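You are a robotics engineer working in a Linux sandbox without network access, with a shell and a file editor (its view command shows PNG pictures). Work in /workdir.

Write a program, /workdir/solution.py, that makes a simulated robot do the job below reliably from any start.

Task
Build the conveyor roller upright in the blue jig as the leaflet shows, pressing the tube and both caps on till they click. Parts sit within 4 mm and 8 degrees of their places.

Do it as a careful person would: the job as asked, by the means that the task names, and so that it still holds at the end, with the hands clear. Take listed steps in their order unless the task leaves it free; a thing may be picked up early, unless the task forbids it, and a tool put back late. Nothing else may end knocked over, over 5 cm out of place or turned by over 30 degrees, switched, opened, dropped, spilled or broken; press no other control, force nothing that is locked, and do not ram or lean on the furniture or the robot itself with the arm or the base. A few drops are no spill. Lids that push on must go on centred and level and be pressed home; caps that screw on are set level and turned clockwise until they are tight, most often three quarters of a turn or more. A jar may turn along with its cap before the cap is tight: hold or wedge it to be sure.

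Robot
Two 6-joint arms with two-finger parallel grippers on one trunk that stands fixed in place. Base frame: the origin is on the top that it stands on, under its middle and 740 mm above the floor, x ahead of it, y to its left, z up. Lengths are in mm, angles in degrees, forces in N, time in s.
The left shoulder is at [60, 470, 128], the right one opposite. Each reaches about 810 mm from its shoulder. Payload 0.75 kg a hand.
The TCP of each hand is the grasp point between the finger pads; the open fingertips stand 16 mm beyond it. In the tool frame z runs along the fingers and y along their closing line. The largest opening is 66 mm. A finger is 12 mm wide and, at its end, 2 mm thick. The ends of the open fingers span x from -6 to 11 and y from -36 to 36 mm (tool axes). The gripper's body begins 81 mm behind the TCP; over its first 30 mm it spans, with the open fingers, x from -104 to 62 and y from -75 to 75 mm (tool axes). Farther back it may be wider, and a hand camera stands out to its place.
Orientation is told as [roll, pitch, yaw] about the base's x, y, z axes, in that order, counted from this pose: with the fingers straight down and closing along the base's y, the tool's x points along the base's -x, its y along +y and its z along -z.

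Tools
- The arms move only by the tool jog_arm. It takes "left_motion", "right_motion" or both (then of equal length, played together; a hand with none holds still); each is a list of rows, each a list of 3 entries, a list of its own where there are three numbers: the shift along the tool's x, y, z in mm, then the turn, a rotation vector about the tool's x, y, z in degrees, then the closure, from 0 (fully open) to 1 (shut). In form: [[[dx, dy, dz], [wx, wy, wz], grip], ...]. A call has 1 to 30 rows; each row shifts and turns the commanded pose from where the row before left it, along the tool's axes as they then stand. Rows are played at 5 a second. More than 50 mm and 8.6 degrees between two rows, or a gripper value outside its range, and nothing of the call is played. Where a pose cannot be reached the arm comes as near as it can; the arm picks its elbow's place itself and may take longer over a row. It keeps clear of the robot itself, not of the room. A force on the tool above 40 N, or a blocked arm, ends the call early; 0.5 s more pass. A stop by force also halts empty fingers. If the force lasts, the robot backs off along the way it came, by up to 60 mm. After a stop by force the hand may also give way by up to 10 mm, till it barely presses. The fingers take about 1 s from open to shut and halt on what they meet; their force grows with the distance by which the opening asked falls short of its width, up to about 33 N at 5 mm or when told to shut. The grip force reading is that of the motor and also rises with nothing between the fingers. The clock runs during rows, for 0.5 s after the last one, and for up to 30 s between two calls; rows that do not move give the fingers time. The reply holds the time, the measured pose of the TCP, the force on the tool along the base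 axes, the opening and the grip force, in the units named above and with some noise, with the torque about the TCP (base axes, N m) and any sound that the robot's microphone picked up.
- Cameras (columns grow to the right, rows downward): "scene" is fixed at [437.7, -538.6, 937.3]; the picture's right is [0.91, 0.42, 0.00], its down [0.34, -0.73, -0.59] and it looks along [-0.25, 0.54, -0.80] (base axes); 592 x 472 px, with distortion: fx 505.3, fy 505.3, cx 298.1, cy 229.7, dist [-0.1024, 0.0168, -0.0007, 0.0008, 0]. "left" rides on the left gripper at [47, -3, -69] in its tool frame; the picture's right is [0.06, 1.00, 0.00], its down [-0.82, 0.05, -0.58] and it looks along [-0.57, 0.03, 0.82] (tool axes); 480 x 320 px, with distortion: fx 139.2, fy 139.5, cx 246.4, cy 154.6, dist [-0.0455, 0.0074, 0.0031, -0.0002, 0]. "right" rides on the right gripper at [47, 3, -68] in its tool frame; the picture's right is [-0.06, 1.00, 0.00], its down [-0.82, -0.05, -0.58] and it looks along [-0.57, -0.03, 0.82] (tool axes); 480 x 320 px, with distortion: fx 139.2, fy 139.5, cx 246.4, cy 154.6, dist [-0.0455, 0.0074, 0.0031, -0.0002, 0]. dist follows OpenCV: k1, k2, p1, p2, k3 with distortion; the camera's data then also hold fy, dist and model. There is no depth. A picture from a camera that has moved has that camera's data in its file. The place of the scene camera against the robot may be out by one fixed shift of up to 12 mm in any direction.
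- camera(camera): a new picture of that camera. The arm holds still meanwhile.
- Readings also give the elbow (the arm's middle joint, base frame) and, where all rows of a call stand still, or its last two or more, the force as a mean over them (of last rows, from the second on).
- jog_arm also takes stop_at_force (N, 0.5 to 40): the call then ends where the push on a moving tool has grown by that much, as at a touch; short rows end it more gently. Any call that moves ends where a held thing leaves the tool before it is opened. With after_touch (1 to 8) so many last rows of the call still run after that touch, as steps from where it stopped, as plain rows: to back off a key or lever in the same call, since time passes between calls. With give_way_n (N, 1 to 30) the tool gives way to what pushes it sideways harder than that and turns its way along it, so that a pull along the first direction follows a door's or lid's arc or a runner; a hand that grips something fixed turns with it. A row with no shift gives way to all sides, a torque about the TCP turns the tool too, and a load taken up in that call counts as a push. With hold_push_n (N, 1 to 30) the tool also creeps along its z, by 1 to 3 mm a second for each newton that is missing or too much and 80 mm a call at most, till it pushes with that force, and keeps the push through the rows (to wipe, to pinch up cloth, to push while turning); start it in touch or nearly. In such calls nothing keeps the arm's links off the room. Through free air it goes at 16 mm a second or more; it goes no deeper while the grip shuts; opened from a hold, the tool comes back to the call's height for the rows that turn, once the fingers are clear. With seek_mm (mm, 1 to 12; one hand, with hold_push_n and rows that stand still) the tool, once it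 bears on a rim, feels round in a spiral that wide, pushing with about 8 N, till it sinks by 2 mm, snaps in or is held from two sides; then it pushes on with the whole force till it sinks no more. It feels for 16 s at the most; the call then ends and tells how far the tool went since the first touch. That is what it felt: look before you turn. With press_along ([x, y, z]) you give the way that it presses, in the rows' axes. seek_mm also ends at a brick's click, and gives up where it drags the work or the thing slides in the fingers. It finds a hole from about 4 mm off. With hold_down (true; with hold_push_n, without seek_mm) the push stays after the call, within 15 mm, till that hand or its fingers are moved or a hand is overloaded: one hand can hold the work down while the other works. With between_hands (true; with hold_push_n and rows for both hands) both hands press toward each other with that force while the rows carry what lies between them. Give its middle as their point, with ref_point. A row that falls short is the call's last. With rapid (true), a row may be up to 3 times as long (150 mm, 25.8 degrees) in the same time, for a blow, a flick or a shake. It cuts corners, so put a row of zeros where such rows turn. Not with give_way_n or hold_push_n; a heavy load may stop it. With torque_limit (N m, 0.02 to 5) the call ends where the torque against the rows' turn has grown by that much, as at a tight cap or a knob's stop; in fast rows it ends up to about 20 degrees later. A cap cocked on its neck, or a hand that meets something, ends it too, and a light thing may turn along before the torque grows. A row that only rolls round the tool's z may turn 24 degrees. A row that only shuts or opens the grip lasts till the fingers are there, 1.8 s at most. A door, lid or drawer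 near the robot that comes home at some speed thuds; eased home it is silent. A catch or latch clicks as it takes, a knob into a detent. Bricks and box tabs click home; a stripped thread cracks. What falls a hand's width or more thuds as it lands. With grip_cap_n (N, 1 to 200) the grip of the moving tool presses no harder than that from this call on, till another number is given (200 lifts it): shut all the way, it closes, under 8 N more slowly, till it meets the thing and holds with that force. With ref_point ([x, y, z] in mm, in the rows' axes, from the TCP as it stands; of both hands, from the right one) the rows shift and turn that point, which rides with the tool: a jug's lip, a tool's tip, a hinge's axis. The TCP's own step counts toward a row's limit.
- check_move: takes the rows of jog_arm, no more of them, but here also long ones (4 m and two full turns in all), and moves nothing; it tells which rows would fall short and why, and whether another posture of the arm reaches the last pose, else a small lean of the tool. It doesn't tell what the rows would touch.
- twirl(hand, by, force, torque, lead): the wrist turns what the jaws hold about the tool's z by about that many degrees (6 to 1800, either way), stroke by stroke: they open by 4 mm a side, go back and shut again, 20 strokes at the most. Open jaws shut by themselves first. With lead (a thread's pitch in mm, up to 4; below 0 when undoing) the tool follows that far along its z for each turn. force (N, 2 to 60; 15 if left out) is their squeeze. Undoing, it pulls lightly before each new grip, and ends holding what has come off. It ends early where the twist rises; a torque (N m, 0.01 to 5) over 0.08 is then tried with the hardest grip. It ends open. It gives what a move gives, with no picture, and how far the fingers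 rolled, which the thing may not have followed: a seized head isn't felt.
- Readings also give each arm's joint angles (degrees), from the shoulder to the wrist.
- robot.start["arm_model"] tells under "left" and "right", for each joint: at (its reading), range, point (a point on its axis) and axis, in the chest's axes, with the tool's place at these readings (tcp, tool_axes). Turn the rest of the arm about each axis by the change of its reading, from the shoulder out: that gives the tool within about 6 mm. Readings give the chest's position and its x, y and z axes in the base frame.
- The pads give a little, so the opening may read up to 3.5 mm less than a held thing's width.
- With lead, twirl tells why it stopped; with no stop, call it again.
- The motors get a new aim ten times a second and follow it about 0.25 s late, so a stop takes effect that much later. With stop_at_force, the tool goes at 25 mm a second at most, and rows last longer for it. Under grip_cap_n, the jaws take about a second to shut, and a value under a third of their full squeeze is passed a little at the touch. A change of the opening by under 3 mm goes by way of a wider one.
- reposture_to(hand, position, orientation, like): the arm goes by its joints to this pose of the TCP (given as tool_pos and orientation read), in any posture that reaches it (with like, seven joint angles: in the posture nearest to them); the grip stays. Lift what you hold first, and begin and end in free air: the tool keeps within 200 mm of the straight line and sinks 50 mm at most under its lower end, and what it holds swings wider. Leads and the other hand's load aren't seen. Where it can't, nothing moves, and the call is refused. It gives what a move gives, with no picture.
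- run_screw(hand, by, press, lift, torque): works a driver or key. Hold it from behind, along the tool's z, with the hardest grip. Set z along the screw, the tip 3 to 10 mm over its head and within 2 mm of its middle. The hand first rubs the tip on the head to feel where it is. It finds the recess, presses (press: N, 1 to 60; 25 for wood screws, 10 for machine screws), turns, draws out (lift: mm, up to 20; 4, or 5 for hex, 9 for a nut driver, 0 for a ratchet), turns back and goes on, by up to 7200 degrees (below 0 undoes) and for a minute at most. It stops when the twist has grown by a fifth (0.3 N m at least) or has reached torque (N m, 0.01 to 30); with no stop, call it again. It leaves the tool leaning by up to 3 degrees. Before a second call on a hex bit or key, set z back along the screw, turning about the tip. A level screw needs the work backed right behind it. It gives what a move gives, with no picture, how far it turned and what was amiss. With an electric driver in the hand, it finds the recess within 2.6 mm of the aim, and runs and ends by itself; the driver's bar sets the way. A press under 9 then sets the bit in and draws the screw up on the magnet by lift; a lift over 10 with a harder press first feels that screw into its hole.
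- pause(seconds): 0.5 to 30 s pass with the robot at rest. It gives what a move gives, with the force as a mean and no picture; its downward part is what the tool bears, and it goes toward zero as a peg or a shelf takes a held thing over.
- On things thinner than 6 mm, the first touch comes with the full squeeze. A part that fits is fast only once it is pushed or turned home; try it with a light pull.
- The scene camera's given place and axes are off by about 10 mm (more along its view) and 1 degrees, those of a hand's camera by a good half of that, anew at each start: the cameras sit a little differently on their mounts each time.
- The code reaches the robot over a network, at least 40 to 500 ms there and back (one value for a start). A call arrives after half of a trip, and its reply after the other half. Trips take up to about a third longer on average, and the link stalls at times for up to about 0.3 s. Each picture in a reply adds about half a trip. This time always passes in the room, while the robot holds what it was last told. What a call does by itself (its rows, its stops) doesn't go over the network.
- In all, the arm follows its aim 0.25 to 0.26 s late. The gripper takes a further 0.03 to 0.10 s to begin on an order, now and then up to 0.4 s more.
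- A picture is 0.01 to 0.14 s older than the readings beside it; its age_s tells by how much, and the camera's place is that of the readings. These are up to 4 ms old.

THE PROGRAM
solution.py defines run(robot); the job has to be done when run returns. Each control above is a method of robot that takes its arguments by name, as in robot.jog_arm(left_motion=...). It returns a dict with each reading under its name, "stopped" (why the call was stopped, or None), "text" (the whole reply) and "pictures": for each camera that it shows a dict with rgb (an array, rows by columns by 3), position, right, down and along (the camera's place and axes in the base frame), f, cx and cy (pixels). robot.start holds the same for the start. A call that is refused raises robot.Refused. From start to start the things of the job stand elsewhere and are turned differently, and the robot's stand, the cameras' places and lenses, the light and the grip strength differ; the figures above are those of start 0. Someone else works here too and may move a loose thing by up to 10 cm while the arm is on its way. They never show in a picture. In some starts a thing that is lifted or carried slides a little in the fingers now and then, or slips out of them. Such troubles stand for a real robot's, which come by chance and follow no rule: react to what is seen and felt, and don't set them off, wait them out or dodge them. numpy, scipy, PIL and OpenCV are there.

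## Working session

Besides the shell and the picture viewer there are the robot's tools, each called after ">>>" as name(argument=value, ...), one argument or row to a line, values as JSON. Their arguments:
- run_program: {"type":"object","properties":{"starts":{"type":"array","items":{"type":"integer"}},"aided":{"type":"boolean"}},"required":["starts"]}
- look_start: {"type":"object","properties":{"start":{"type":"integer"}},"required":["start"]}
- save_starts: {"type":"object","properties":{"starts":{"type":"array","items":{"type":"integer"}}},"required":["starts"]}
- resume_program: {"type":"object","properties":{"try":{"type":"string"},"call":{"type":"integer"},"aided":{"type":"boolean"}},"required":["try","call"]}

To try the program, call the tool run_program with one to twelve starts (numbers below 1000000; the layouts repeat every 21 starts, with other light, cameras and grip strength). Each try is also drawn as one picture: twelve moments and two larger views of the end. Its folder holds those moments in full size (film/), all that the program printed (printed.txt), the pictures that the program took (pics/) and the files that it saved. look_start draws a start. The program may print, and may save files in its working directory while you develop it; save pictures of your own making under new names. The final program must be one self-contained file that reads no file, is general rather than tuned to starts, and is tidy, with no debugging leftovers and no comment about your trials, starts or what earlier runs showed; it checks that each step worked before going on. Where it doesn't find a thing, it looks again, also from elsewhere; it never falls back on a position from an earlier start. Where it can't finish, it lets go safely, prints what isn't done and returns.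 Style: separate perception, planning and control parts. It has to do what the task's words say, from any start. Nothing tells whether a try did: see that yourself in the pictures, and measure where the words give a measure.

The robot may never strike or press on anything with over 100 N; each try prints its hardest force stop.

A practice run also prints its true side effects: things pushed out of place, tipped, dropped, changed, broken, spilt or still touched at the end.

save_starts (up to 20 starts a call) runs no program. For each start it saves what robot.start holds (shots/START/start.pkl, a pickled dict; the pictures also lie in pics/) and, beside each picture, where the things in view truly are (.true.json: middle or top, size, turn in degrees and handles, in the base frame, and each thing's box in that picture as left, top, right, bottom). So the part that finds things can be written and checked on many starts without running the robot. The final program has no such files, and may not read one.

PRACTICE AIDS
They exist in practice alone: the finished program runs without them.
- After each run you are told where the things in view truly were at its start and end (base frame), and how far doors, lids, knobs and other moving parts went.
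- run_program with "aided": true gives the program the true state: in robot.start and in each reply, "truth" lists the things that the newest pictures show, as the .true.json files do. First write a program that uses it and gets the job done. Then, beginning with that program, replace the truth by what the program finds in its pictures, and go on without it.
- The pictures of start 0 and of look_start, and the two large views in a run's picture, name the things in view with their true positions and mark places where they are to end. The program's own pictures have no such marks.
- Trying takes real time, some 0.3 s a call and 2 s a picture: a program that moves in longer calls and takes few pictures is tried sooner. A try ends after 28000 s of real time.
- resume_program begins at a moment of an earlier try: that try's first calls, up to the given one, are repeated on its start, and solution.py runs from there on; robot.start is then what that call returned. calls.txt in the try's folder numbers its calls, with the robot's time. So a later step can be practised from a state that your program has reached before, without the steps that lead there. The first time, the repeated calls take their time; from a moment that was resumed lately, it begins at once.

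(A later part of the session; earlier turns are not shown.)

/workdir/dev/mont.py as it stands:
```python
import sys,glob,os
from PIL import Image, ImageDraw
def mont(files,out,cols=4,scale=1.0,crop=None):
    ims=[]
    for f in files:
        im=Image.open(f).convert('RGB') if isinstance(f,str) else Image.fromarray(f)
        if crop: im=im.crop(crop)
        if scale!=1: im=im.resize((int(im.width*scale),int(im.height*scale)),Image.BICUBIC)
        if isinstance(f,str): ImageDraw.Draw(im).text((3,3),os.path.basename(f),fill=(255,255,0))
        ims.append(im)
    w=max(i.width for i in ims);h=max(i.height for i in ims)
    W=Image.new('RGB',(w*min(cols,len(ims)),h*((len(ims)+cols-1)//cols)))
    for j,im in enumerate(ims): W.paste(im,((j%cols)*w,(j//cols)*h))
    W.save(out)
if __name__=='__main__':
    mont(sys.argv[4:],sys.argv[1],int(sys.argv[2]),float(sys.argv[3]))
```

```bash
cd /workdir/runs; awk '/DROP/{f=1} f' 023_start1/debug.txt | grep -v 'follow' | cut -c1-210 | head -150
```

```text
   !!DROP at [553.  316.2 291.5 -30.8  44.4]
   !! jog_arm call 50 t 91.4 stopped None heard thud
   grip 66 -> 65.8 0.1
PRINT Trying again: dropped on purpose.
      relax t95.3 c52 p [551.6 317.3 295.5] err [-0.2 -0.6  0.4] [-0.2  0.  -0. ] F [ 0.3 -0.6 -2.2] w 65.8
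   grip 66.0 -> 65.8 0.1
      rise t97.8 c54 p [551.5 317.2 296.1] err [ 0.  -0.1  0.1] [0. 0. 0.] F [-1.1 -0.5 -3.4] w 65.8
== search spindle left real 91 truth ([519.0, 189.0, 6.0], 90)
== examine spindle left real 124 truth ([519.0, 189.0, 6.0], 90)
   grip 66.0 -> 65.8 0.0
      hyp pic18 merit 15 share 0.58 [480.9 182.9   7.4] [ 1.  -0.2  0.1]
      hyp pic18 merit 23 share 0.55 [481.5 182.5   8. ] [ 1.  -0.2  0. ]
      hyp pic18 merit 40 share 0.70 [521.3 174.5   3.8] [ 1.  -0.2 -0. ]
      hyp pic18 merit 58 share 0.83 [521.2 174.3  -3.3] [ 1.  -0.2  0.1]
      hyp pic18 merit -5 share 0.52 [479.  176.2   8.6] [-0.7  0.7 -0.1]
      hyp pic18 merit 13 share 0.56 [489.8 150.    7.6] [-0.7  0.7 -0. ]
      hyp pic18 merit 12 share 0.52 [479.6 168.1   7.4] [-0.7  0.7 -0. ]
      hyp pic18 merit 12 share 0.54 [482.  160.    9.9] [-0.7  0.7 -0.1]
      hyp pic18 merit 11 share 0.52 [474.8 164.8   6.3] [-0.7  0.7 -0. ]
      hyp pic18 merit 6 share 0.51 [473.  166.5   5.8] [-0.7  0.7 -0. ]
      hyp pic18 merit 0 share 0.52 [472.9 163.6   6.6] [-0.7  0.7 -0. ]
      hyp pic18 merit 43 share 0.71 [513.3 184.4   5.3] [-1.   0.2  0. ]
      hyp pic18 merit 56 share 0.72 [512.2 184.5   3.2] [-1.   0.2 -0. ]
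      hyp pic18 merit 36 share 0.69 [485.4 187.8   5.6] [-1.   0.2  0. ]
      hyp pic18 merit 17 share 0.51 [485.  187.3   5.2] [-1.   0.2  0. ]
      hyp pic18 merit 48 share 0.75 [505.9 183.2   5.3] [-1.   0.2  0. ]
      hyp pic18 merit 71 share 0.83 [507.4 183.3   0.7] [-1.   0.2 -0. ]
      hyp pic18 merit 31 share 0.67 [482.8 188.3   4.7] [-1.   0.2  0.1]
      hyp pic18 merit 22 share 0.56 [482.9 188.6   0.3] [-1.   0.2  0. ]
== fetch spindle left real 150 truth ([519.0, 189.0, 6.0], 90)
  plan ('left', 4.6, array([437.1, 198.8,  13.5, 347.5,  15. ]), True) pose [602.6 162.2   0.9] [-1.   0.2 -0. ]
   grip 34 -> 33.7 0.1
  pic19 target True d [ -1.5  -0.9 -10. ] yaw 0.5 dskew [-0.2 -1.7 -0.1] own [] sup [68] [163] skew [ 0.2 -0.7  0.1] base [622.9 155.2   9.7]
 - grasp None
      grasp t165.0 c74 p [459.  191.   30.2] err [ 0.2  1.1 -2. ] [ 0.1  0.1 -0.2] F [-7.6  4.9  0.2] w 33.7
  pic20 target True d [0.6 2.9 0.6] yaw 0.2 dskew [-1.  -0.2  0. ] own [] sup [48] [146] skew [-0.7 -0.9  0.1] base [623.6 158.1   9.6]
  pic20 target True d [-6.1  3.5 -1.4] yaw -0.2 dskew [ 0.2 -1.1  0. ] own [] sup [55] [148] skew [-0.7 -0.9  0.1] base [623.6 158.1   9.6]
      lower t167.2 c76 p [459.7 192.3  21.9] err [ 0.4 -0.5 -0.1] [ 0.  -0.1  0. ] F [ 1.4 -1.3  2.5] w 33.7
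      lower t168.3 c77 p [460.3 192.1  19.2] err [ 1.  -0.7  5.4] [-0.3 -0.1 -0. ] F [-4.6  0.1 18.9] w 34.1
PRINT Trying again: the fingers can't get down to the spindle.
      relax t169.3 c78 p [460.3 192.3  19.6] err [0.  0.2 0.4] [ 0.   0.1 -0.1] F [-4.6  2.8 -0.1] w 33.7
   grip 66.0 -> 65.8 0.2
      rise t174.3 c80 p [459.1 194.1 241.8] err [-1.7  1.5 -1.2] [ 0.2  0.2 -0.4] F [-8.4  5.9 -4.7] w 65.8
== fetch spindle left real 168 truth ([519.0, 189.0, 6.0], 90)
  plan None pose [622.9 155.2   9.7] [-1.   0.2 -0.1]
  plan ('left', 31.0, array([456.4, 190.4,  -3.6, 348.1,  30. ]), True) pose [622.9 155.2   9.7] [-1.   0.2 -0.1]
   grip 34 -> 33.7 0.1
  pic21 target True d [ 0.1 -3.3  0.6] yaw -1.5 dskew [-0.5  0.  -0.1] own [] sup [29] [145] skew [-0.4  1.3  0.1] base [607.2 157.   34.2]
  pic21 target True d [-1.6 -3.7  4.1] yaw -0.1 dskew [-0.7  0.3 -0.1] own [] sup [53] [145] skew [-0.4  1.3  0.1] base [607.2 157.   34.2]
 - grasp None
      grasp t183.6 c85 p [441.  192.7  59.4] err [ 0.9 -0.1 -0.2] [-0.2 -0.   0.1] F [ 6.5 -4.8 -2. ] w 33.7
  pic22 target True d [-1.4 -0.3 -0. ] yaw 0.4 dskew [-0.2  1.  -0.6] own [] sup [48] [138] skew [-0.5  1.   0.1] base [600.1 157.3  33.4]
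  pic22 target True d [-7.   0.6 -0.9] yaw -0.2 dskew [-0.2 -0.2 -0. ] own [] sup [50] [134] skew [-0.5  1.   0.1] base [600.1 157.3  33.4]
      settle t185.4 c87 p [434.7 193.   59. ] err [ 1.5 -0.5  0.3] [ 0.  -0.2  0.1] F [ 7.3 -6.  -1.9] w 33.7
      lower t186.5 c88 p [432.6 194.7  49.5] err [-0.6  1.2 -1. ] [ 0.1 -0.   0.4] F [ 1.4 -1.5  3.2] w 33.7
      lower t187.5 c89 p [433.5 193.7  40.7] err [ 0.3  0.2 -1.4] [0.2 0.1 0.3] F [ 1.1 -0.7  3.4] w 33.7
      lower t188.5 c90 p [433.3 193.8  33.7] err [0.1 0.3 0.1] [ 0.1 -0.   0.3] F [ 1.8 -1.2  3.6] w 33.7
      lower t189.6 c91 p [433.5 193.9  25.2] err [0.3 0.4 0.1] [ 0.1 -0.   0.1] F [ 0.7 -2.5  2.8] w 33.7
  pic23 target False d [1.4 4.  1.5] yaw 1.0 dskew [-3.5 -0.8  0.5] own [] sup [39] [110] skew [-0.5  1.   0.1] base [600.1 157.3  33.4]
  pic23 target False d [ 2.7 -1.1 -2.3] yaw -0.4 dskew [-0.   0.9 -0. ] own [] sup [38] [113] skew [-0.5  1.   0.1] base [600.1 157.3  33.4]
PRINT Trying again: the camera doesn't show what was expected.
      relax t191.5 c93 p [432.8 194.8  24.3] err [-0.7  0.9 -0.9] [ 0.1  0.3 -0. ] F [-0.7  1.4 -2.2] w 33.7
   grip 66.0 -> 65.8 0.1
      rise t196.3 c95 p [431.5 196.2 243.1] err [-1.7  1.2  0.1] [ 0.   0.1 -0.3] F [-0.1  0.4 -4.9] w 65.8
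== fetch spindle left real 184 truth ([519.0, 189.0, 6.0], 90)
  plan ('left', 10.7, array([439.1, 193. ,  24.2, 167.9,   0. ]), True) pose [607.2 157.   34.2] [-1.   0.2 -0.1]
   grip 34 -> 33.7 0.1
  pic24 target True d [ 9.4 12.4 -1. ] yaw 1.4 dskew [-0.6 -0.4  0.3] own [] sup [56] [85] skew [-0.7  0.5  0.4] base [616.1 172.   40.1]
  pic24 target True d [ 9.  11.8 -2.3] yaw 1.8 dskew [-1.3 -0.8  0.2] own [] sup [57] [85] skew [-0.7  0.5  0.4] base [616.1 172.   40.1]
 - grasp None
      grasp t212.8 c101 p [449.8 203.9  58. ] err [ 0.9  0.5 -0.3] [ 0.1  0.4 -0.1] F [ 2.5 -1.   3.6] w 33.7
  pic25 target True d [-0.2 -2.1  0. ] yaw -0.0 dskew [-0.8  0.4  0.1] own [] sup [48] [78] skew [-0.7  1.9  0.4] base [604.6 177.5  40.3]
  pic25 target True d [-10.6   2.9  -5.9] yaw 1.4 dskew [-0.   1.4 -0. ] own [] sup [67] [86] skew [-0.7  1.9  0.4] base [604.6 177.5  40.3]
      settle t214.8 c103 p [439.4 203.   48.9] err [ 0.5 -1.3  1. ] [ 0.  -0.2 -0.1] F [ 8.6 -6.1 -1.2] w 33.7
      lower t215.9 c104 p [438.9 203.9  40.4] err [-0.  -0.4 -0.3] [-0.3  0.   0.4] F [ 1.8 -2.2  3.1] w 33.7
      lower t217.0 c105 p [438.7 204.1  32.2] err [-0.2 -0.2 -0.2] [0.1 0.4 0.1] F [ 2.1 -1.6  2.9] w 33.7
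      lower t218.1 c106 p [437.8 205.   24.2] err [-1.1  0.7  0. ] [ 0.1  0.1 -0.1] F [ 1.7 -1.5  1.9] w 33.7
      lower t219.2 c107 p [438.7 204.2  17.1] err [-0.2 -0.1  1.2] [ 0.1  0.1 -0.1] F [ 1.4 -0.6  8.6] w 33.6
      lower t220.3 c108 p [438.7 203.8  16.8] err [-0.2 -0.5  9.1] [-0.1 -0.2 -0.5] F [-2.9  2.9 22.5] w 32.9
PRINT Trying again: the fingers can't get down to the spindle.
      relax t221.4 c109 p [438.7 204.4  17.2] err [0.  0.6 0.4] [ 0.1 -0.1  0.2] F [-0.3  0.3 -1.4] w 33.8
   grip 66.0 -> 65.8 0.1
      rise t226.4 c111 p [438.3 206.  242.1] err [-0.2  1.4 -0.9] [0.3 0.1 0.2] F [-9.1  6.5 -5.9] w 65.8
== fetch spindle left real 204 truth ([519.0, 189.0, 6.0], 90)
  plan ('left', 13.9, array([452.4, 202.7,  18.5, 349.4,  15. ]), True) pose [616.1 172.   40.1] [-1.   0.2 -0.2]
   grip 34 -> 33.7 0.1
  pic26 target True d [ 4.8 -3.4  4.3] yaw -0.5 dskew [-0.4  1.2 -0.1] own [] sup [56] [160] skew [-1.   2.2  0.1] base [605.1 162.1  44.4]
  pic26 target True d [ 5.  -3.3  3.1] yaw -0.6 dskew [-0.5  0.8 -0. ] own [] sup [60] [161] skew [-1.   2.2  0.1] base [605.1 162.1  44.4]
 - grasp None
      grasp t243.1 c117 p [442.5 194.   61. ] err [ 1.2 -0.3 -2.8] [0.4 0.4 0.4] F [ 2.  -1.5  3.6] w 33.7
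  pic27 target True d [-0.4 -2.2  4.4] yaw 0.6 dskew [ 1.5 -0.1 -0.8] own [] sup [41] [150] skew [-1.2  1.7  0.1] base [598.4 160.1  42.6]
  pic27 target True d [-6.3 -0.3 -1.7] yaw -1.1 dskew [-0.2 -0.5  0. ] own [] sup [45] [152] skew [-1.2  1.7  0.1] base [598.4 160.1  42.6]
      settle t245.0 c119 p [435.6 194.7  59.8] err [ 0.4 -0.6 -2.5] [ 0.3  0.2 -0.1] F [ 7.5 -5.8 -0.9] w 33.7
      lower t246.1 c120 p [435.9 196.7  50.7] err [0.7 1.4 0.1] [-0.2 -0.   0. ] F [ 1.8 -2.6  3.2] w 33.7
      lower t247.4 c121 p [434.6 196.7  39.8] err [-0.6  1.4 -1.6] [0.3 0.3 0.1] F [ 1.5 -0.8  2.4] w 33.7
      lower t248.5 c122 p [434.7 195.9  32.8] err [-0.5  0.6  0.6] [0.  0.1 0.2] F [ 1.7 -0.6  3. ] w 33.7
      lower t249.6 c123 p [435.2 195.3  23.9] err [-0.  -0.   0.9] [0.1 0.1 0.2] F [ 2.6 -1.1  2.4] w 33.7
  pic28 target False d [ 1.5 -0.9  3.9] yaw 0.1 dskew [ 0.6 -2.2 -0.1] own [] sup [34] [125] skew [-1.2  1.7  0.1] base [598.4 160.1  42.6]
  pic28 target False d [13.   5.3 -0.8] yaw 0.9 dskew [-0.5 -0.2  0.1] own [] sup [44] [130] skew [-1.2  1.7  0.1] base [598.4 160.1  42.6]
PRINT Trying again: the camera doesn't show what was expected.
      relax t251.6 c125 p [435.6 195.6  22.6] err [ 0.4  0.3 -1.3] [ 0.1 -0.   0. ] F [-0.3  0.6 -1.5] w 33.7
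   grip 66.0 -> 65.8 0.1
      rise t256.5 c127 p [435.5 196.7 242.2] err [-0.2  0.8 -0.8] [ 0.3  0.  -0. ] F [-6.6  5.4 -4.8] w 65.8
== fetch spindle left real 225 truth ([519.0, 189.0, 6.0], 90)
  plan ('left', 13.5, array([437.8, 195. ,  24.1, 168.9,   0. ]), True) pose [605.1 162.1  44.4] [-1.   0.2 -0.2]
   grip 34 -> 33.7 0.0
  pic29 target True d [ 8.8  2.8 -0.2] yaw -1.1 dskew [-0.2 -0.6  0.1] own [] sup [58] [82] skew [-0.8  0.5  0.2] base [612.5 163.4  49.5]
  pic29 target True d [8.3 2.4 1. ] yaw -1.0 dskew [-0.4 -1.5  0. ] own [] sup [62] [82] skew [-0.8  0.5  0.2] base [612.5 163.4  49.5]
 - grasp None
      grasp t273.9 c133 p [447.1 198.3  64.1] err [-0.6 -0.6 -0.2] [0.2 0.3 0.2] F [ 1.5 -1.3  4. ] w 33.7
  pic30 target True d [0.7 1.6 3.1] yaw -0.2 dskew [ 1.  -1.1 -0.2] own [] sup [55] [76] skew [ 0.2 -0.6 -0.1] base [613.9 164.5  48.7]
  pic30 target True d [-4.9  2.  -1.1] yaw -0.8 dskew [-0.1  0.3 -0. ] own [] sup [56] [82] skew [ 0.2 -0.6 -0.1] base [613.9 164.5  48.7]
      settle t275.7 c135 p [447.1 200.5  69.7] err [-0.8 -0.4 -0.6] [ 0.1 -0.  -0.2] F [ 9.7 -7.1 -0.1] w 33.7
      lower t276.7 c136 p [447.3 201.9  63.5] err [-0.6  1.   2.6] [-0.3 -0.3 -0.1] F [ 2.4 -1.8  3.1] w 33.7
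      lower t277.8 c137 p [447.8 201.5  50.7] err [-0.1  0.6 -1.5] [-0.1  0.  -0.1] F [ 1.2 -1.   2.8] w 33.7
      lower t278.8 c138 p [448.8 200.8  43.3] err [ 0.9 -0.1 -0.1] [ 0.   0.  -0.2] F [ 2.4 -1.2  2.6] w 33.7
      lower t279.9 c139 p [448.6 200.5  34.9] err [ 0.7 -0.4  0.3] [0.2 0.3 0.3] F [ 3.  -1.4  2.2] w 33.7
      lower t281.3 c140 p [447.2 202.   23.5] err [-0.7  1.1 -2.3] [0.2 0.2 0. ] F [-0.4  0.5  2. ] w 33.7
  pic31 target True d [ 1.3 -0.   0.3] yaw 0.2 dskew [ 0.2 -0.   0.2] own [] sup [35] [57] skew [ 0.5 -0.3 -0. ] base [611.7 173.7  47.3]
  pic31 target True d [-2.8  5.8 -1.6] yaw 2.1 dskew [0.3 0.3 0. ] own [] sup [82] [62] skew [ 0.5 -0.3 -0. ] base [611.7 173.7  47.3]
      settle t283.1 c142 p [444.7 205.6  22.2] err [ 0.2  1.5 -1.9] [0.2 0.3 0. ] F [ 7.8 -5.8 -1.8] w 33.7
      settle t284.1 c143 p [443.7 204.   23.5] err [-0.8 -0.1 -0.6] [ 0.1  0.  -0.1] F [-0.8  0.3 -4.4] w 33.7
      relax t285.2 c144 p [444.  203.5  23.9] err [ 0.3 -0.5  0.4] [-0.1 -0.1 -0. ] F [ 0.7  0.1 -1.4] w 33.7
   grip 0 -> 0.0 25.4
PRINT Trying again: the fingers missed the spindle.
      relax t288.0 c146 p [445.4 202.8  29. ] err [0.  0.  0.1] [0. 0. 0.] F [-0.5 -0.5 -1.2] w 0.0
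   grip 66.0 -> 65.6 0.1
      rise t293.3 c148 p [445.3 203.2 245.2] err [-0.3  0.6  2.2] [-0.1 -0.3 -0.1] F [-8.9  7.7 -6.3] w 65.6
== fetch spindle left real 250 truth ([521.0, 194.0, 6.0], 90)
  plan ('left', 18.6, array([451.2, 198.2,  20.4, 347.8,  15. ]), True) pose [612.5 163.4  49.5] [-1.   0.2 -0.2]
   grip 34 -> 33.6 0.1
  pic32 target True d [-1.7  0.3 -7.4] yaw 1.0 dskew [-0.  -1.4  0. ] own [] sup [62] [163] skew [-0.5 -0.4  0.1] base [610.6 165.4  40.5]
  pic32 target True d [ 0.4 -0.1 -9.3] yaw 1.1 dskew [-0.  -2.9  0. ] own [] sup [63] [165] skew [-0.5 -0.4  0.1] base [610.6 165.4  40.5]
 - grasp None
      grasp t309.6 c154 p [447.5 197.4  56.6] err [-0.6  0.1 -0.5] [-0.1  0.1 -0.1] F [ 1.4 -1.6  3.3] w 33.6
  pic33 target True d [ 0.8 -0.3 -0.4] yaw -0.4 dskew [-0.  -0.4 -0.2] own [] sup [43] [153] skew [-0.5 -3.5  0.2] base [613.3 164.9  27.6]
  pic33 target True d [  3.    0.  -13.6] yaw -0.4 dskew [ 0.  -3.1  0. ] own [] sup [59] [159] skew [-0.5 -3.5  0.2] base [613.3 164.9  27.6]
      settle t311.9 c156 p [451.4 199.   43. ] err [ 0.1  1.2 -0. ] [-0.1 -0.1 -0.1] F [-7.   5.6  0.5] w 33.6
      lower t313.0 c157 p [451.3 197.   33.1] err [ 0.  -0.8 -1.3] [ 0.  -0.  -0.1] F [ 1.8 -0.8  3.5] w 33.6
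      lower t314.0 c158 p [451.1 197.5  25.3] err [-0.2 -0.3 -0.6] [ 0.1  0.1 -0.1] F [ 2.3 -1.7  2.7] w 33.6
      lower t315.1 c159 p [451.9 198.1  18.6] err [0.6 0.3 1.3] [-0.   0.1 -0.1] F [ 0.7 -1.9 13.8] w 33.6
      lower t316.2 c160 p [451.8 197.8  18.5] err [0.5 0.  9.7] [-0.3 -0.2  0.1] F [-6.1  3.3 24.2] w 34.2
PRINT Trying again: the fingers can't get down to the spindle.
      relax t317.2 c161 p [451.9 198.4  18.9] err [0.1 0.6 0.4] [ 0.   0.1 -0.1] F [-5.2  3.4 -1.6] w 33.5
   grip 66.0 -> 65.6 0.2
      rise t322.2 c163 p [451.8 201.  245. ] err [-0.6  2.1  2. ] [-0.   0.3  0.1] F [-8.2  6.5 -4.6] w 65.6
== fetch spindle left real 270 truth ([521.0, 194.0, 6.0], 90)
  plan ('left', 21.9, array([444.6, 198. ,  13.8, 168.9,   0. ]), True) pose [610.6 165.4  40.5] [-1.   0.2 -0.2]
   grip 34 -> 33.6 0.2
  pic34 target True d [ 0.9  6.1 -0.3] yaw -0.3 dskew [-0.3 -0.1  0.1] own [] sup [56] [93] skew [-0.8  0.9  0.2] base [610.7 171.2  43.1]
```

```bash
cd /workdir/dev; R=../runs/023_start1; ls $R/ov_0[12]* | tr '\n' ' '; python mont.py /tmp/m.png 4 0.75 $R/ov_019_T*1.jpg $R/ov_020_T*1.jpg $R/ov_024_T*1.jpg $R/ov_031_T*2.jpg ../runs/023_start3/ov_0{19,20,21,22}_T*1.jpg; awk '/DROP/{f=1} f' ../runs/023_start3/debug.txt | grep -v '^      [frl]' | cut -c1-210 | head -60; awk '/swing_up/{f=1} f' $R/debug.txt | cut -c1-220 | head -60
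```

```text
../runs/023_start1/ov_010_T1.jpg ../runs/023_start1/ov_011_L1.jpg ../runs/023_start1/ov_011_L2.jpg ../runs/023_start1/ov_019_T1.jpg ../runs/023_start1/ov_020_T1.jpg ../runs/023_start1/ov_020_T2.jpg ../runs/023_start1/ov_021_T1.jpg ../runs/023_start1/ov_021_T2.jpg ../runs/023_start1/ov_022_T1.jpg ../runs/023_start1/ov_022_T2.jpg ../runs/023_start1/ov_023_T1.jpg ../runs/023_start1/ov_023_T2.jpg ../runs/023_start1/ov_024_T1.jpg ../runs/023_start1/ov_024_T2.jpg ../runs/023_start1/ov_025_T1.jpg ../runs/023_start1/ov_025_T2.jpg ../runs/023_start1/ov_026_T1.jpg ../runs/023_start1/ov_026_T2.jpg ../runs/023_start1/ov_027_T1.jpg ../runs/023_start1/ov_027_T2.jpg ../runs/023_start1/ov_028_T1.jpg ../runs/023_start1/ov_028_T2.jpg ../runs/023_start1/ov_029_T1.jpg ../runs/023_start1/ov_029_T2.jpg    !!DROP at [ 330.6 -332.1  388.2   67.9   47.3]
   !! jog_arm call 45 t 73.5 stopped None heard thud
   grip 66 -> 66.0 0.1
PRINT Trying again: dropped on purpose.
   grip 66.0 -> 66.0 0.1
== search spindle right real 73 truth ([325.0, -335.0, 6.0], 90)
== examine spindle right real 166 truth ([325.0, -335.0, 6.0], 90)
   grip 66.0 -> 66.0 0.1
      hyp pic18 merit 42 share 0.69 [ 325.8 -334.3    2.4] [ 0.4  0.9 -0.2]
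      hyp pic18 merit 27 share 0.59 [ 325.8 -335.4    0.4] [ 0.4  0.9 -0.2]
      hyp pic18 merit 26 share 0.60 [ 324.4 -336.9    2. ] [ 0.4  0.9 -0.2]
      hyp pic18 merit 36 share 0.62 [ 324.4 -337.9    0.5] [ 0.4  0.9 -0.1]
      hyp pic18 merit 5 share 0.51 [ 311.7 -356.4    9.2] [0.4 0.9 0.1]
== fetch spindle right real 194 truth ([325.0, -335.0, 6.0], 90)
  plan ('right', 0.5, array([ 297.5, -397.7,   22.2,   65.6,    0. ]), True) pose [ 286.1 -422.8   17.6] [ 0.4  0.9 -0.2]
   grip 34 -> 34.0 0.2
  pic19 target True d [2.1 5.8 0.8] yaw -1.0 dskew [0.1 0.4 0. ] own [] sup [64] [125] skew [ 0.7 -0.2  3.2] base [ 368.3 -240.1   -8.2]
  pic19 target True d [-3.2 -6.2 -0.1] yaw -0.7 dskew [ 0.  -1.2  0. ] own [] sup [61] [144] skew [ 0.7 -0.2  3.2] base [ 368.3 -240.1   -8.2]
 - grasp None
      grasp t174.6 c69 p [ 301.4 -381.8  108.5] err [ 0.8  0.9 -0.5] [ 0.1  0.  -0.2] F [-6.4 -2.3 -2.7] w 34.0
  pic20 target True d [-0.3  0.5 -1.8] yaw 1.4 dskew [ 0.7  0.3 -0.6] own [] sup [49] [134] skew [1.3 0.2 2.6] base [ 368.1 -239.7  -10.2]
  pic20 target True d [-3.6 -5.   5.2] yaw -0.6 dskew [ 0.2 -0.4 -0. ] own [] sup [56] [134] skew [1.3 0.2 2.6] base [ 368.1 -239.7  -10.2]
  pic21 target True d [0.1 2.9 2.1] yaw 0.4 dskew [-0.6 -0.9 -0.4] own [] sup [55] [109] skew [ 0.8 -0.7  2.2] base [ 368.3 -236.1   -6.2]
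  pic21 target True d [ 0.7  2.5 -0.2] yaw -0.5 dskew [-0.   0.8  0. ] own [] sup [56] [109] skew [ 0.8 -0.7  2.2] base [ 368.3 -236.1   -6.2]
      settle t181.2 c78 p [ 301.3 -380.4   55.5] err [ 1.1 -0.7  0.8] [-0.2 -0.1  0. ] F [-4.8 -2.5 -1.7] w 34.0
      settle t182.1 c79 p [ 300.7 -379.4   55.6] err [0.5 0.3 0.9] [-0.1 -0.1  0. ] F [2.2 0.8 2.1] w 34.0
   grip 0 -> 0.0 20.5
PRINT Trying again: the fingers missed the spindle.
   grip 66.0 -> 66.0 0.2
== fetch spindle right real 215 truth ([325.0, -335.0, 6.0], 90)
  plan ('right', 3.6, array([ 299.9, -384.2,   56.1,   64.6,   10. ]), True) pose [ 368.3 -240.1   -8.2] [-0.4 -0.9  0.3]
   grip 34 -> 34.0 0.1
  pic22 target True d [1.8 6.9 0.6] yaw -1.0 dskew [0.3 0.9 0. ] own [] sup [52] [122] skew [0.9 0.2 3.1] base [ 357.9 -264.2   -7. ]
  pic22 target True d [2.8 9.5 2.1] yaw -0.8 dskew [0.4 1.5 0. ] own [] sup [54] [126] skew [0.9 0.2 3.1] base [ 357.9 -264.2   -7. ]
 - grasp None
      grasp t195.8 c89 p [ 290.4 -399.1  143.7] err [-0.1 -0.3 -0.1] [ 0.2 -0.1  0.2] F [5.4 1.5 1.1] w 34.0
  pic23 target True d [ 0.2  0.2 -0.2] yaw 0.2 dskew [ 0.1 -0.   0.1] own [] sup [50] [122] skew [1.  0.2 3.1] base [ 358.5 -264.    -6.9]
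  pic23 target True d [3.1 7.3 2.8] yaw -0.5 dskew [ 0.2 -0.5  0. ] own [] sup [57] [116] skew [1.  0.2 3.1] base [ 358.5 -264.    -6.9]
  pic24 target True d [ 1.1 -0.1 -1.1] yaw -0.1 dskew [ 0.3  0.1 -0.2] own [] sup [42] [90] skew [0.9 1.7 3.2] base [ 359.4 -264.1   -6.2]
  pic24 target True d [-1.4  1.1  0.7] yaw -1.7 dskew [-0.1  1.5  0. ] own [] sup [51] [91] skew [0.9 1.7 3.2] base [ 359.4 -264.1   -6.2]
      settle t203.2 c99 p [ 287.5 -396.3   78.6] err [ 0.   0.3 -0.3] [ 0.2  0.3 -0.1] F [6.8 0.9 0.8] w 34.0
   grip 0 -> 0.0 20.3
PRINT Trying again: the fingers missed the spindle.
   grip 66.0 -> 66.0 0.1
== fetch spindle right real 231 truth ([325.0, -335.0, 6.0], 90)
  plan ('right', 3.6, array([ 288.6, -402.7,   78.4, -116.6,    0. ]), True) pose [ 357.9 -264.2   -7. ] [-0.4 -0.8  0.4]
   grip 34 -> 34.0 0.0
  pic25 target True d [-3.9 -1.1 -1.6] yaw 3.0 dskew [-0.3  0.   0.1] own [] sup [56] [97] skew [ 0.4 -0.6  3.3] base [ 350.6 -260.    -1.1]
  pic25 target True d [ 5.3 19.  -9.3] yaw 3.1 dskew [-0.6 -1.9  0.1] own [] sup [75] [88] skew [ 0.4 -0.6  3.3] base [ 350.6 -260.    -1.1]
 - grasp None
      grasp t224.1 c109 p [ 286.4 -406.9  125. ] err [-1.   0.9 -4.3] [-0.1  0.8  0.1] F [0.5 0.5 3.9] w 34.0
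  pic26 target True d [ 9.9 22.3 -7.3] yaw -1.0 dskew [-0.1 -0.2 -0.1] own [] sup [85] [80] skew [ 0.3 -0.8  3.1] base [ 362.  -235.8   -1.6]
      settle t225.3 c111 p [ 297.7 -387.5  116.7] err [ 1.5 -0.4 -0.2] [-0.1 -0.   0.2] F [-4.6 -1.8 -1.2] w 34.0
  pic27 target True d [ 1.3 -0.6  0. ] yaw -0.8 dskew [-0.4 -0.  -0.2] own [] sup [36] [79] skew [0.4 0.3 3.2] base [ 369.9 -225.7  -11. ]
  pic27 target True d [  6.4   9.6 -12.9] yaw -0.5 dskew [0.1 1.1 0. ] own [] sup [65] [73] skew [0.4 0.3 3.2] base [ 369.9 -225.7  -11. ]
      settle t231.9 c119 p [ 302.7 -377.6   44.2] err [1.2 0.2 0.8] [ 0.2 -0.2  0.1] F [-5.3 -2.8 -0.1] w 34.0
      settle t232.7 c120 p [ 302.4 -377.7   43.9] err [0.9 0.1 0.5] [ 0.1 -0.2  0.1] F [ 2.1 -0.2  0.4] w 34.0
   grip 0 -> 0.0 20.7
PRINT Trying again: the fingers missed the spindle.
   grip 66.0 -> 66.0 0.0
 - swing_up ([520.0, 189.0, 6.0], 90)
      swing_up t387.4 c198 p [434.  202.5 234.4] err [-2.8  2.5 -3.4] [0.3 0.5 0.3] F [ 0.5  0.3 -6.5] w 11.8 foot [593.5 168.9 273. ]
  pic39 load True (array([-1. , -0.5, -1.8,  1. , -1.9, -0.6]), 48, 117) (array([ 2.5, -0.3, -3.1,  0.9, -0.7, -0.6]), 43, 119) [6, 4, 4, 6] H [ 81.1  -4.6 155.4] slant 27.7 truth ([437.0, 200.0, 136.0], 4)
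== deliver spindle left real 321 truth ([437.0, 200.0, 136.0], 4)
      follow t394.2 c202 p [431.4 201.8 299.4] err [-1.7  0.2 -0.6] [-0.2  0.1 -0.3] F [-6.2  4.3 -8.1] w 11.2 foot [435.8 195.5 124.2]
      follow t399.4 c203 p [239.6 184.8 302.7] err [-2.7  2.   2.7] [-0.  -0.5 -0.5] F [ 4.1 -5.3  2. ] w 11.2 foot [237.2 182.2 127.3]
      follow t401.1 c204 p [243.  182.4 245.8] err [ 0.7 -0.4  0.4] [-0.  -0.1  0.1] F [ 1.9 -3.1  2. ] w 11.2 foot [239.4 179.8  70.5]
  pic40 load True (array([ 0.4, -0. ,  0.7,  0.6,  0.7, -0.3]), 36, 119) (array([ -7.1,  -0. , -18.1,   0.3,  -1.8,  -0.2]), 50, 124) [-4, 5, 1, 5] H [ 90.   -7.  176.7] slant 26.8 truth ([240.0, 184.0, 143.0], 4)
  pic40 target True d [0.1 3.4 1.7] yaw -3.9 dskew [ 0.1 -0.1 -0.2] own [] sup [80] [42] skew [-0.5  0.9 -0. ] base [233.3 201.3   1.7]
 - peep ([240.0, 184.0, 143.0], 4)
      peep t403.5 c206 p [243.3 185.2 261.9] err [ 0.3  0.1 -0.2] [-0.   0.2  0.3] F [-0.3  2.9 -6.7] w 11.2 foot [242.2 185.6  63.5]
  pic41 load True (array([ 0.2,  0.1, -0.3, -0.4,  0.4,  0.2]), 45, 106) (array([  1.4,  -2.6, -13.4,  -1.8,  -0.5,   0.3]), 71, 105) [5, 18] H [ 90.1  -3.7 164.1] slant 26.3 truth ([246.0, 192.0, 160.0], 1)
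  pic41 target True d [ 0.2  0.  -0.6] yaw 0.1 dskew [-0.2  0.2  0.2] own [] sup [83] [36] skew [-0.7  1.1  0.2] base [233.4 201.3   1.1]
 - enter ([246.0, 192.0, 160.0], 1)
      enter t405.7 c208 p [241.5 195.9 249.3] err [ 1.3 -0.1  1.2] [ 0.  -0.2  0.1] F [ 2.8 -5.7  2.2] w 11.2 foot [235.5 201.2  62.2]
  pic42 target True d [-0.1 -0.5 -0.1] yaw -0.0 dskew [ 0.1 -0.   0. ] own [] sup [77] [63] skew [-0.6  1.1  0.2] base [233.4 200.8   1. ]
      lower t407.3 c210 p [240.5 195.2 244.7] err [ 0.3 -0.3 -0.2] [-0.2  0.  -0.1] F [ 2.2 -2.5  2. ] w 11.2 foot [233.7 200.   57.6]
      lower t408.4 c211 p [239.2 196.  239.2] err [-1.   0.5 -1.3] [ 0.   0.1 -0.1] F [ 3.3 -2.8  3.6] w 11.2 foot [232.  201.4  52.2]
      lower t409.5 c212 p [240.5 195.4 234.5] err [ 0.3 -0.1 -1.5] [ 0.4  0.2 -0.1] F [-1.6 -0.3  2.4] w 11.2 foot [232.9 202.1  47.5]
      settle t410.6 c213 p [240.1 195.8 235.4] err [-0.1  0.3  0.4] [ 0.1  0.2 -0.1] F [ 3.1 -4.7  0.3] w 11.2 foot [232.8 201.5  48.4]
      lower t411.7 c214 p [240.2 195.8 231.2] err [ 0.   0.3 -1. ] [ 0.  -0.1 -0.1] F [ 2.4 -2.7  1.1] w 11.2 foot [233.7 201.2  44.2]
      lower t412.7 c215 p [239.8 195.7 227.1] err [-0.4  0.2 -1.8] [-0.1 -0.1 -0.1] F [ 1.2 -3.1  2.4] w 11.2 foot [233.5 200.8  40. ]
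      lower t413.8 c216 p [240.6 195.8 225.9] err [0.4 0.3 0.2] [-0.1  0.1 -0.1] F [-1.5  0.6  0.8] w 11.2 foot [233.6 200.9  38.9]
      lower t414.9 c217 p [240.2 195.8 222.1] err [ 0.   0.3 -0.4] [-0.2  0.   0. ] F [ 0.7 -3.7  1.2] w 11.2 foot [233.4 200.6  35. ]
      lower t416.0 c218 p [239.8 195.5 218.4] err [-0.4 -0.  -0.9] [-0.  -0.2 -0. ] F [1.3 0.8 1.8] w 11.2 foot [233.7 200.7  31.3]
      lower t417.0 c219 p [240.4 195.4 215.4] err [ 0.2 -0.1 -0.6] [-0.1 -0.1 -0.1] F [-0.1 -0.1  2.1] w 11.2 foot [233.8 200.4  28.3]
 - push_home ([239.0, 201.0, 113.0], 1)
      lower t418.1 c220 p [241.8 193.4 211.6] err [ 1.4 -2.   4.5] [-0.7 -0.5  0.1] F [ 2.6 -2.5 12.3] w 11.2 foot [236.9 196.   24.4]
 - let_go ([239.0, 201.0, 110.0], 2)
      relax t419.2 c221 p [241.9 193.3 211.7] err [ 0.1 -0.1  0.1] [-0.1 -0.1  0. ] F [ 0.1 -0.9 -1.3] w 11.2 foot [237.2 195.6  24.5]
   grip 34 -> 34.2 0.1
      rise t422.4 c223 p [241.3 193.4 244.2] err [-0.8  0.6  1.2] [-0.3 -0.4 -0.3] F [ 0.8 -0.3 -5.1] w 34.2
== inspect spindle left real 351 truth ([237.0, 202.0, 110.0], 0)
  pic43 target True d [-0.7 -0.1  0.5] yaw -0.0 dskew [ 0.1 -0.   0. ] own [-0.5 -1.2  5.3] sup [84 83] [46 86] skew [-0.4  1.   0.2] base [232.7 200.8   1.5]
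PRINT The roller is built.
      follow t425.3 c226 p [241.1 192.8 252.8] err [-0.3 -0.8  2.8] [-0.2  0.1  0. ] F [-2.7  3.  -5.9] w 34.2
      follow t430.5 c227 p [352.8 470.1 328.5] err [ 2.8  0.1 -1.5] [-0.1  0.1  0.4] F [-6.  -0.3 -7.2] w 34.2
END real 357 cpu 52
```

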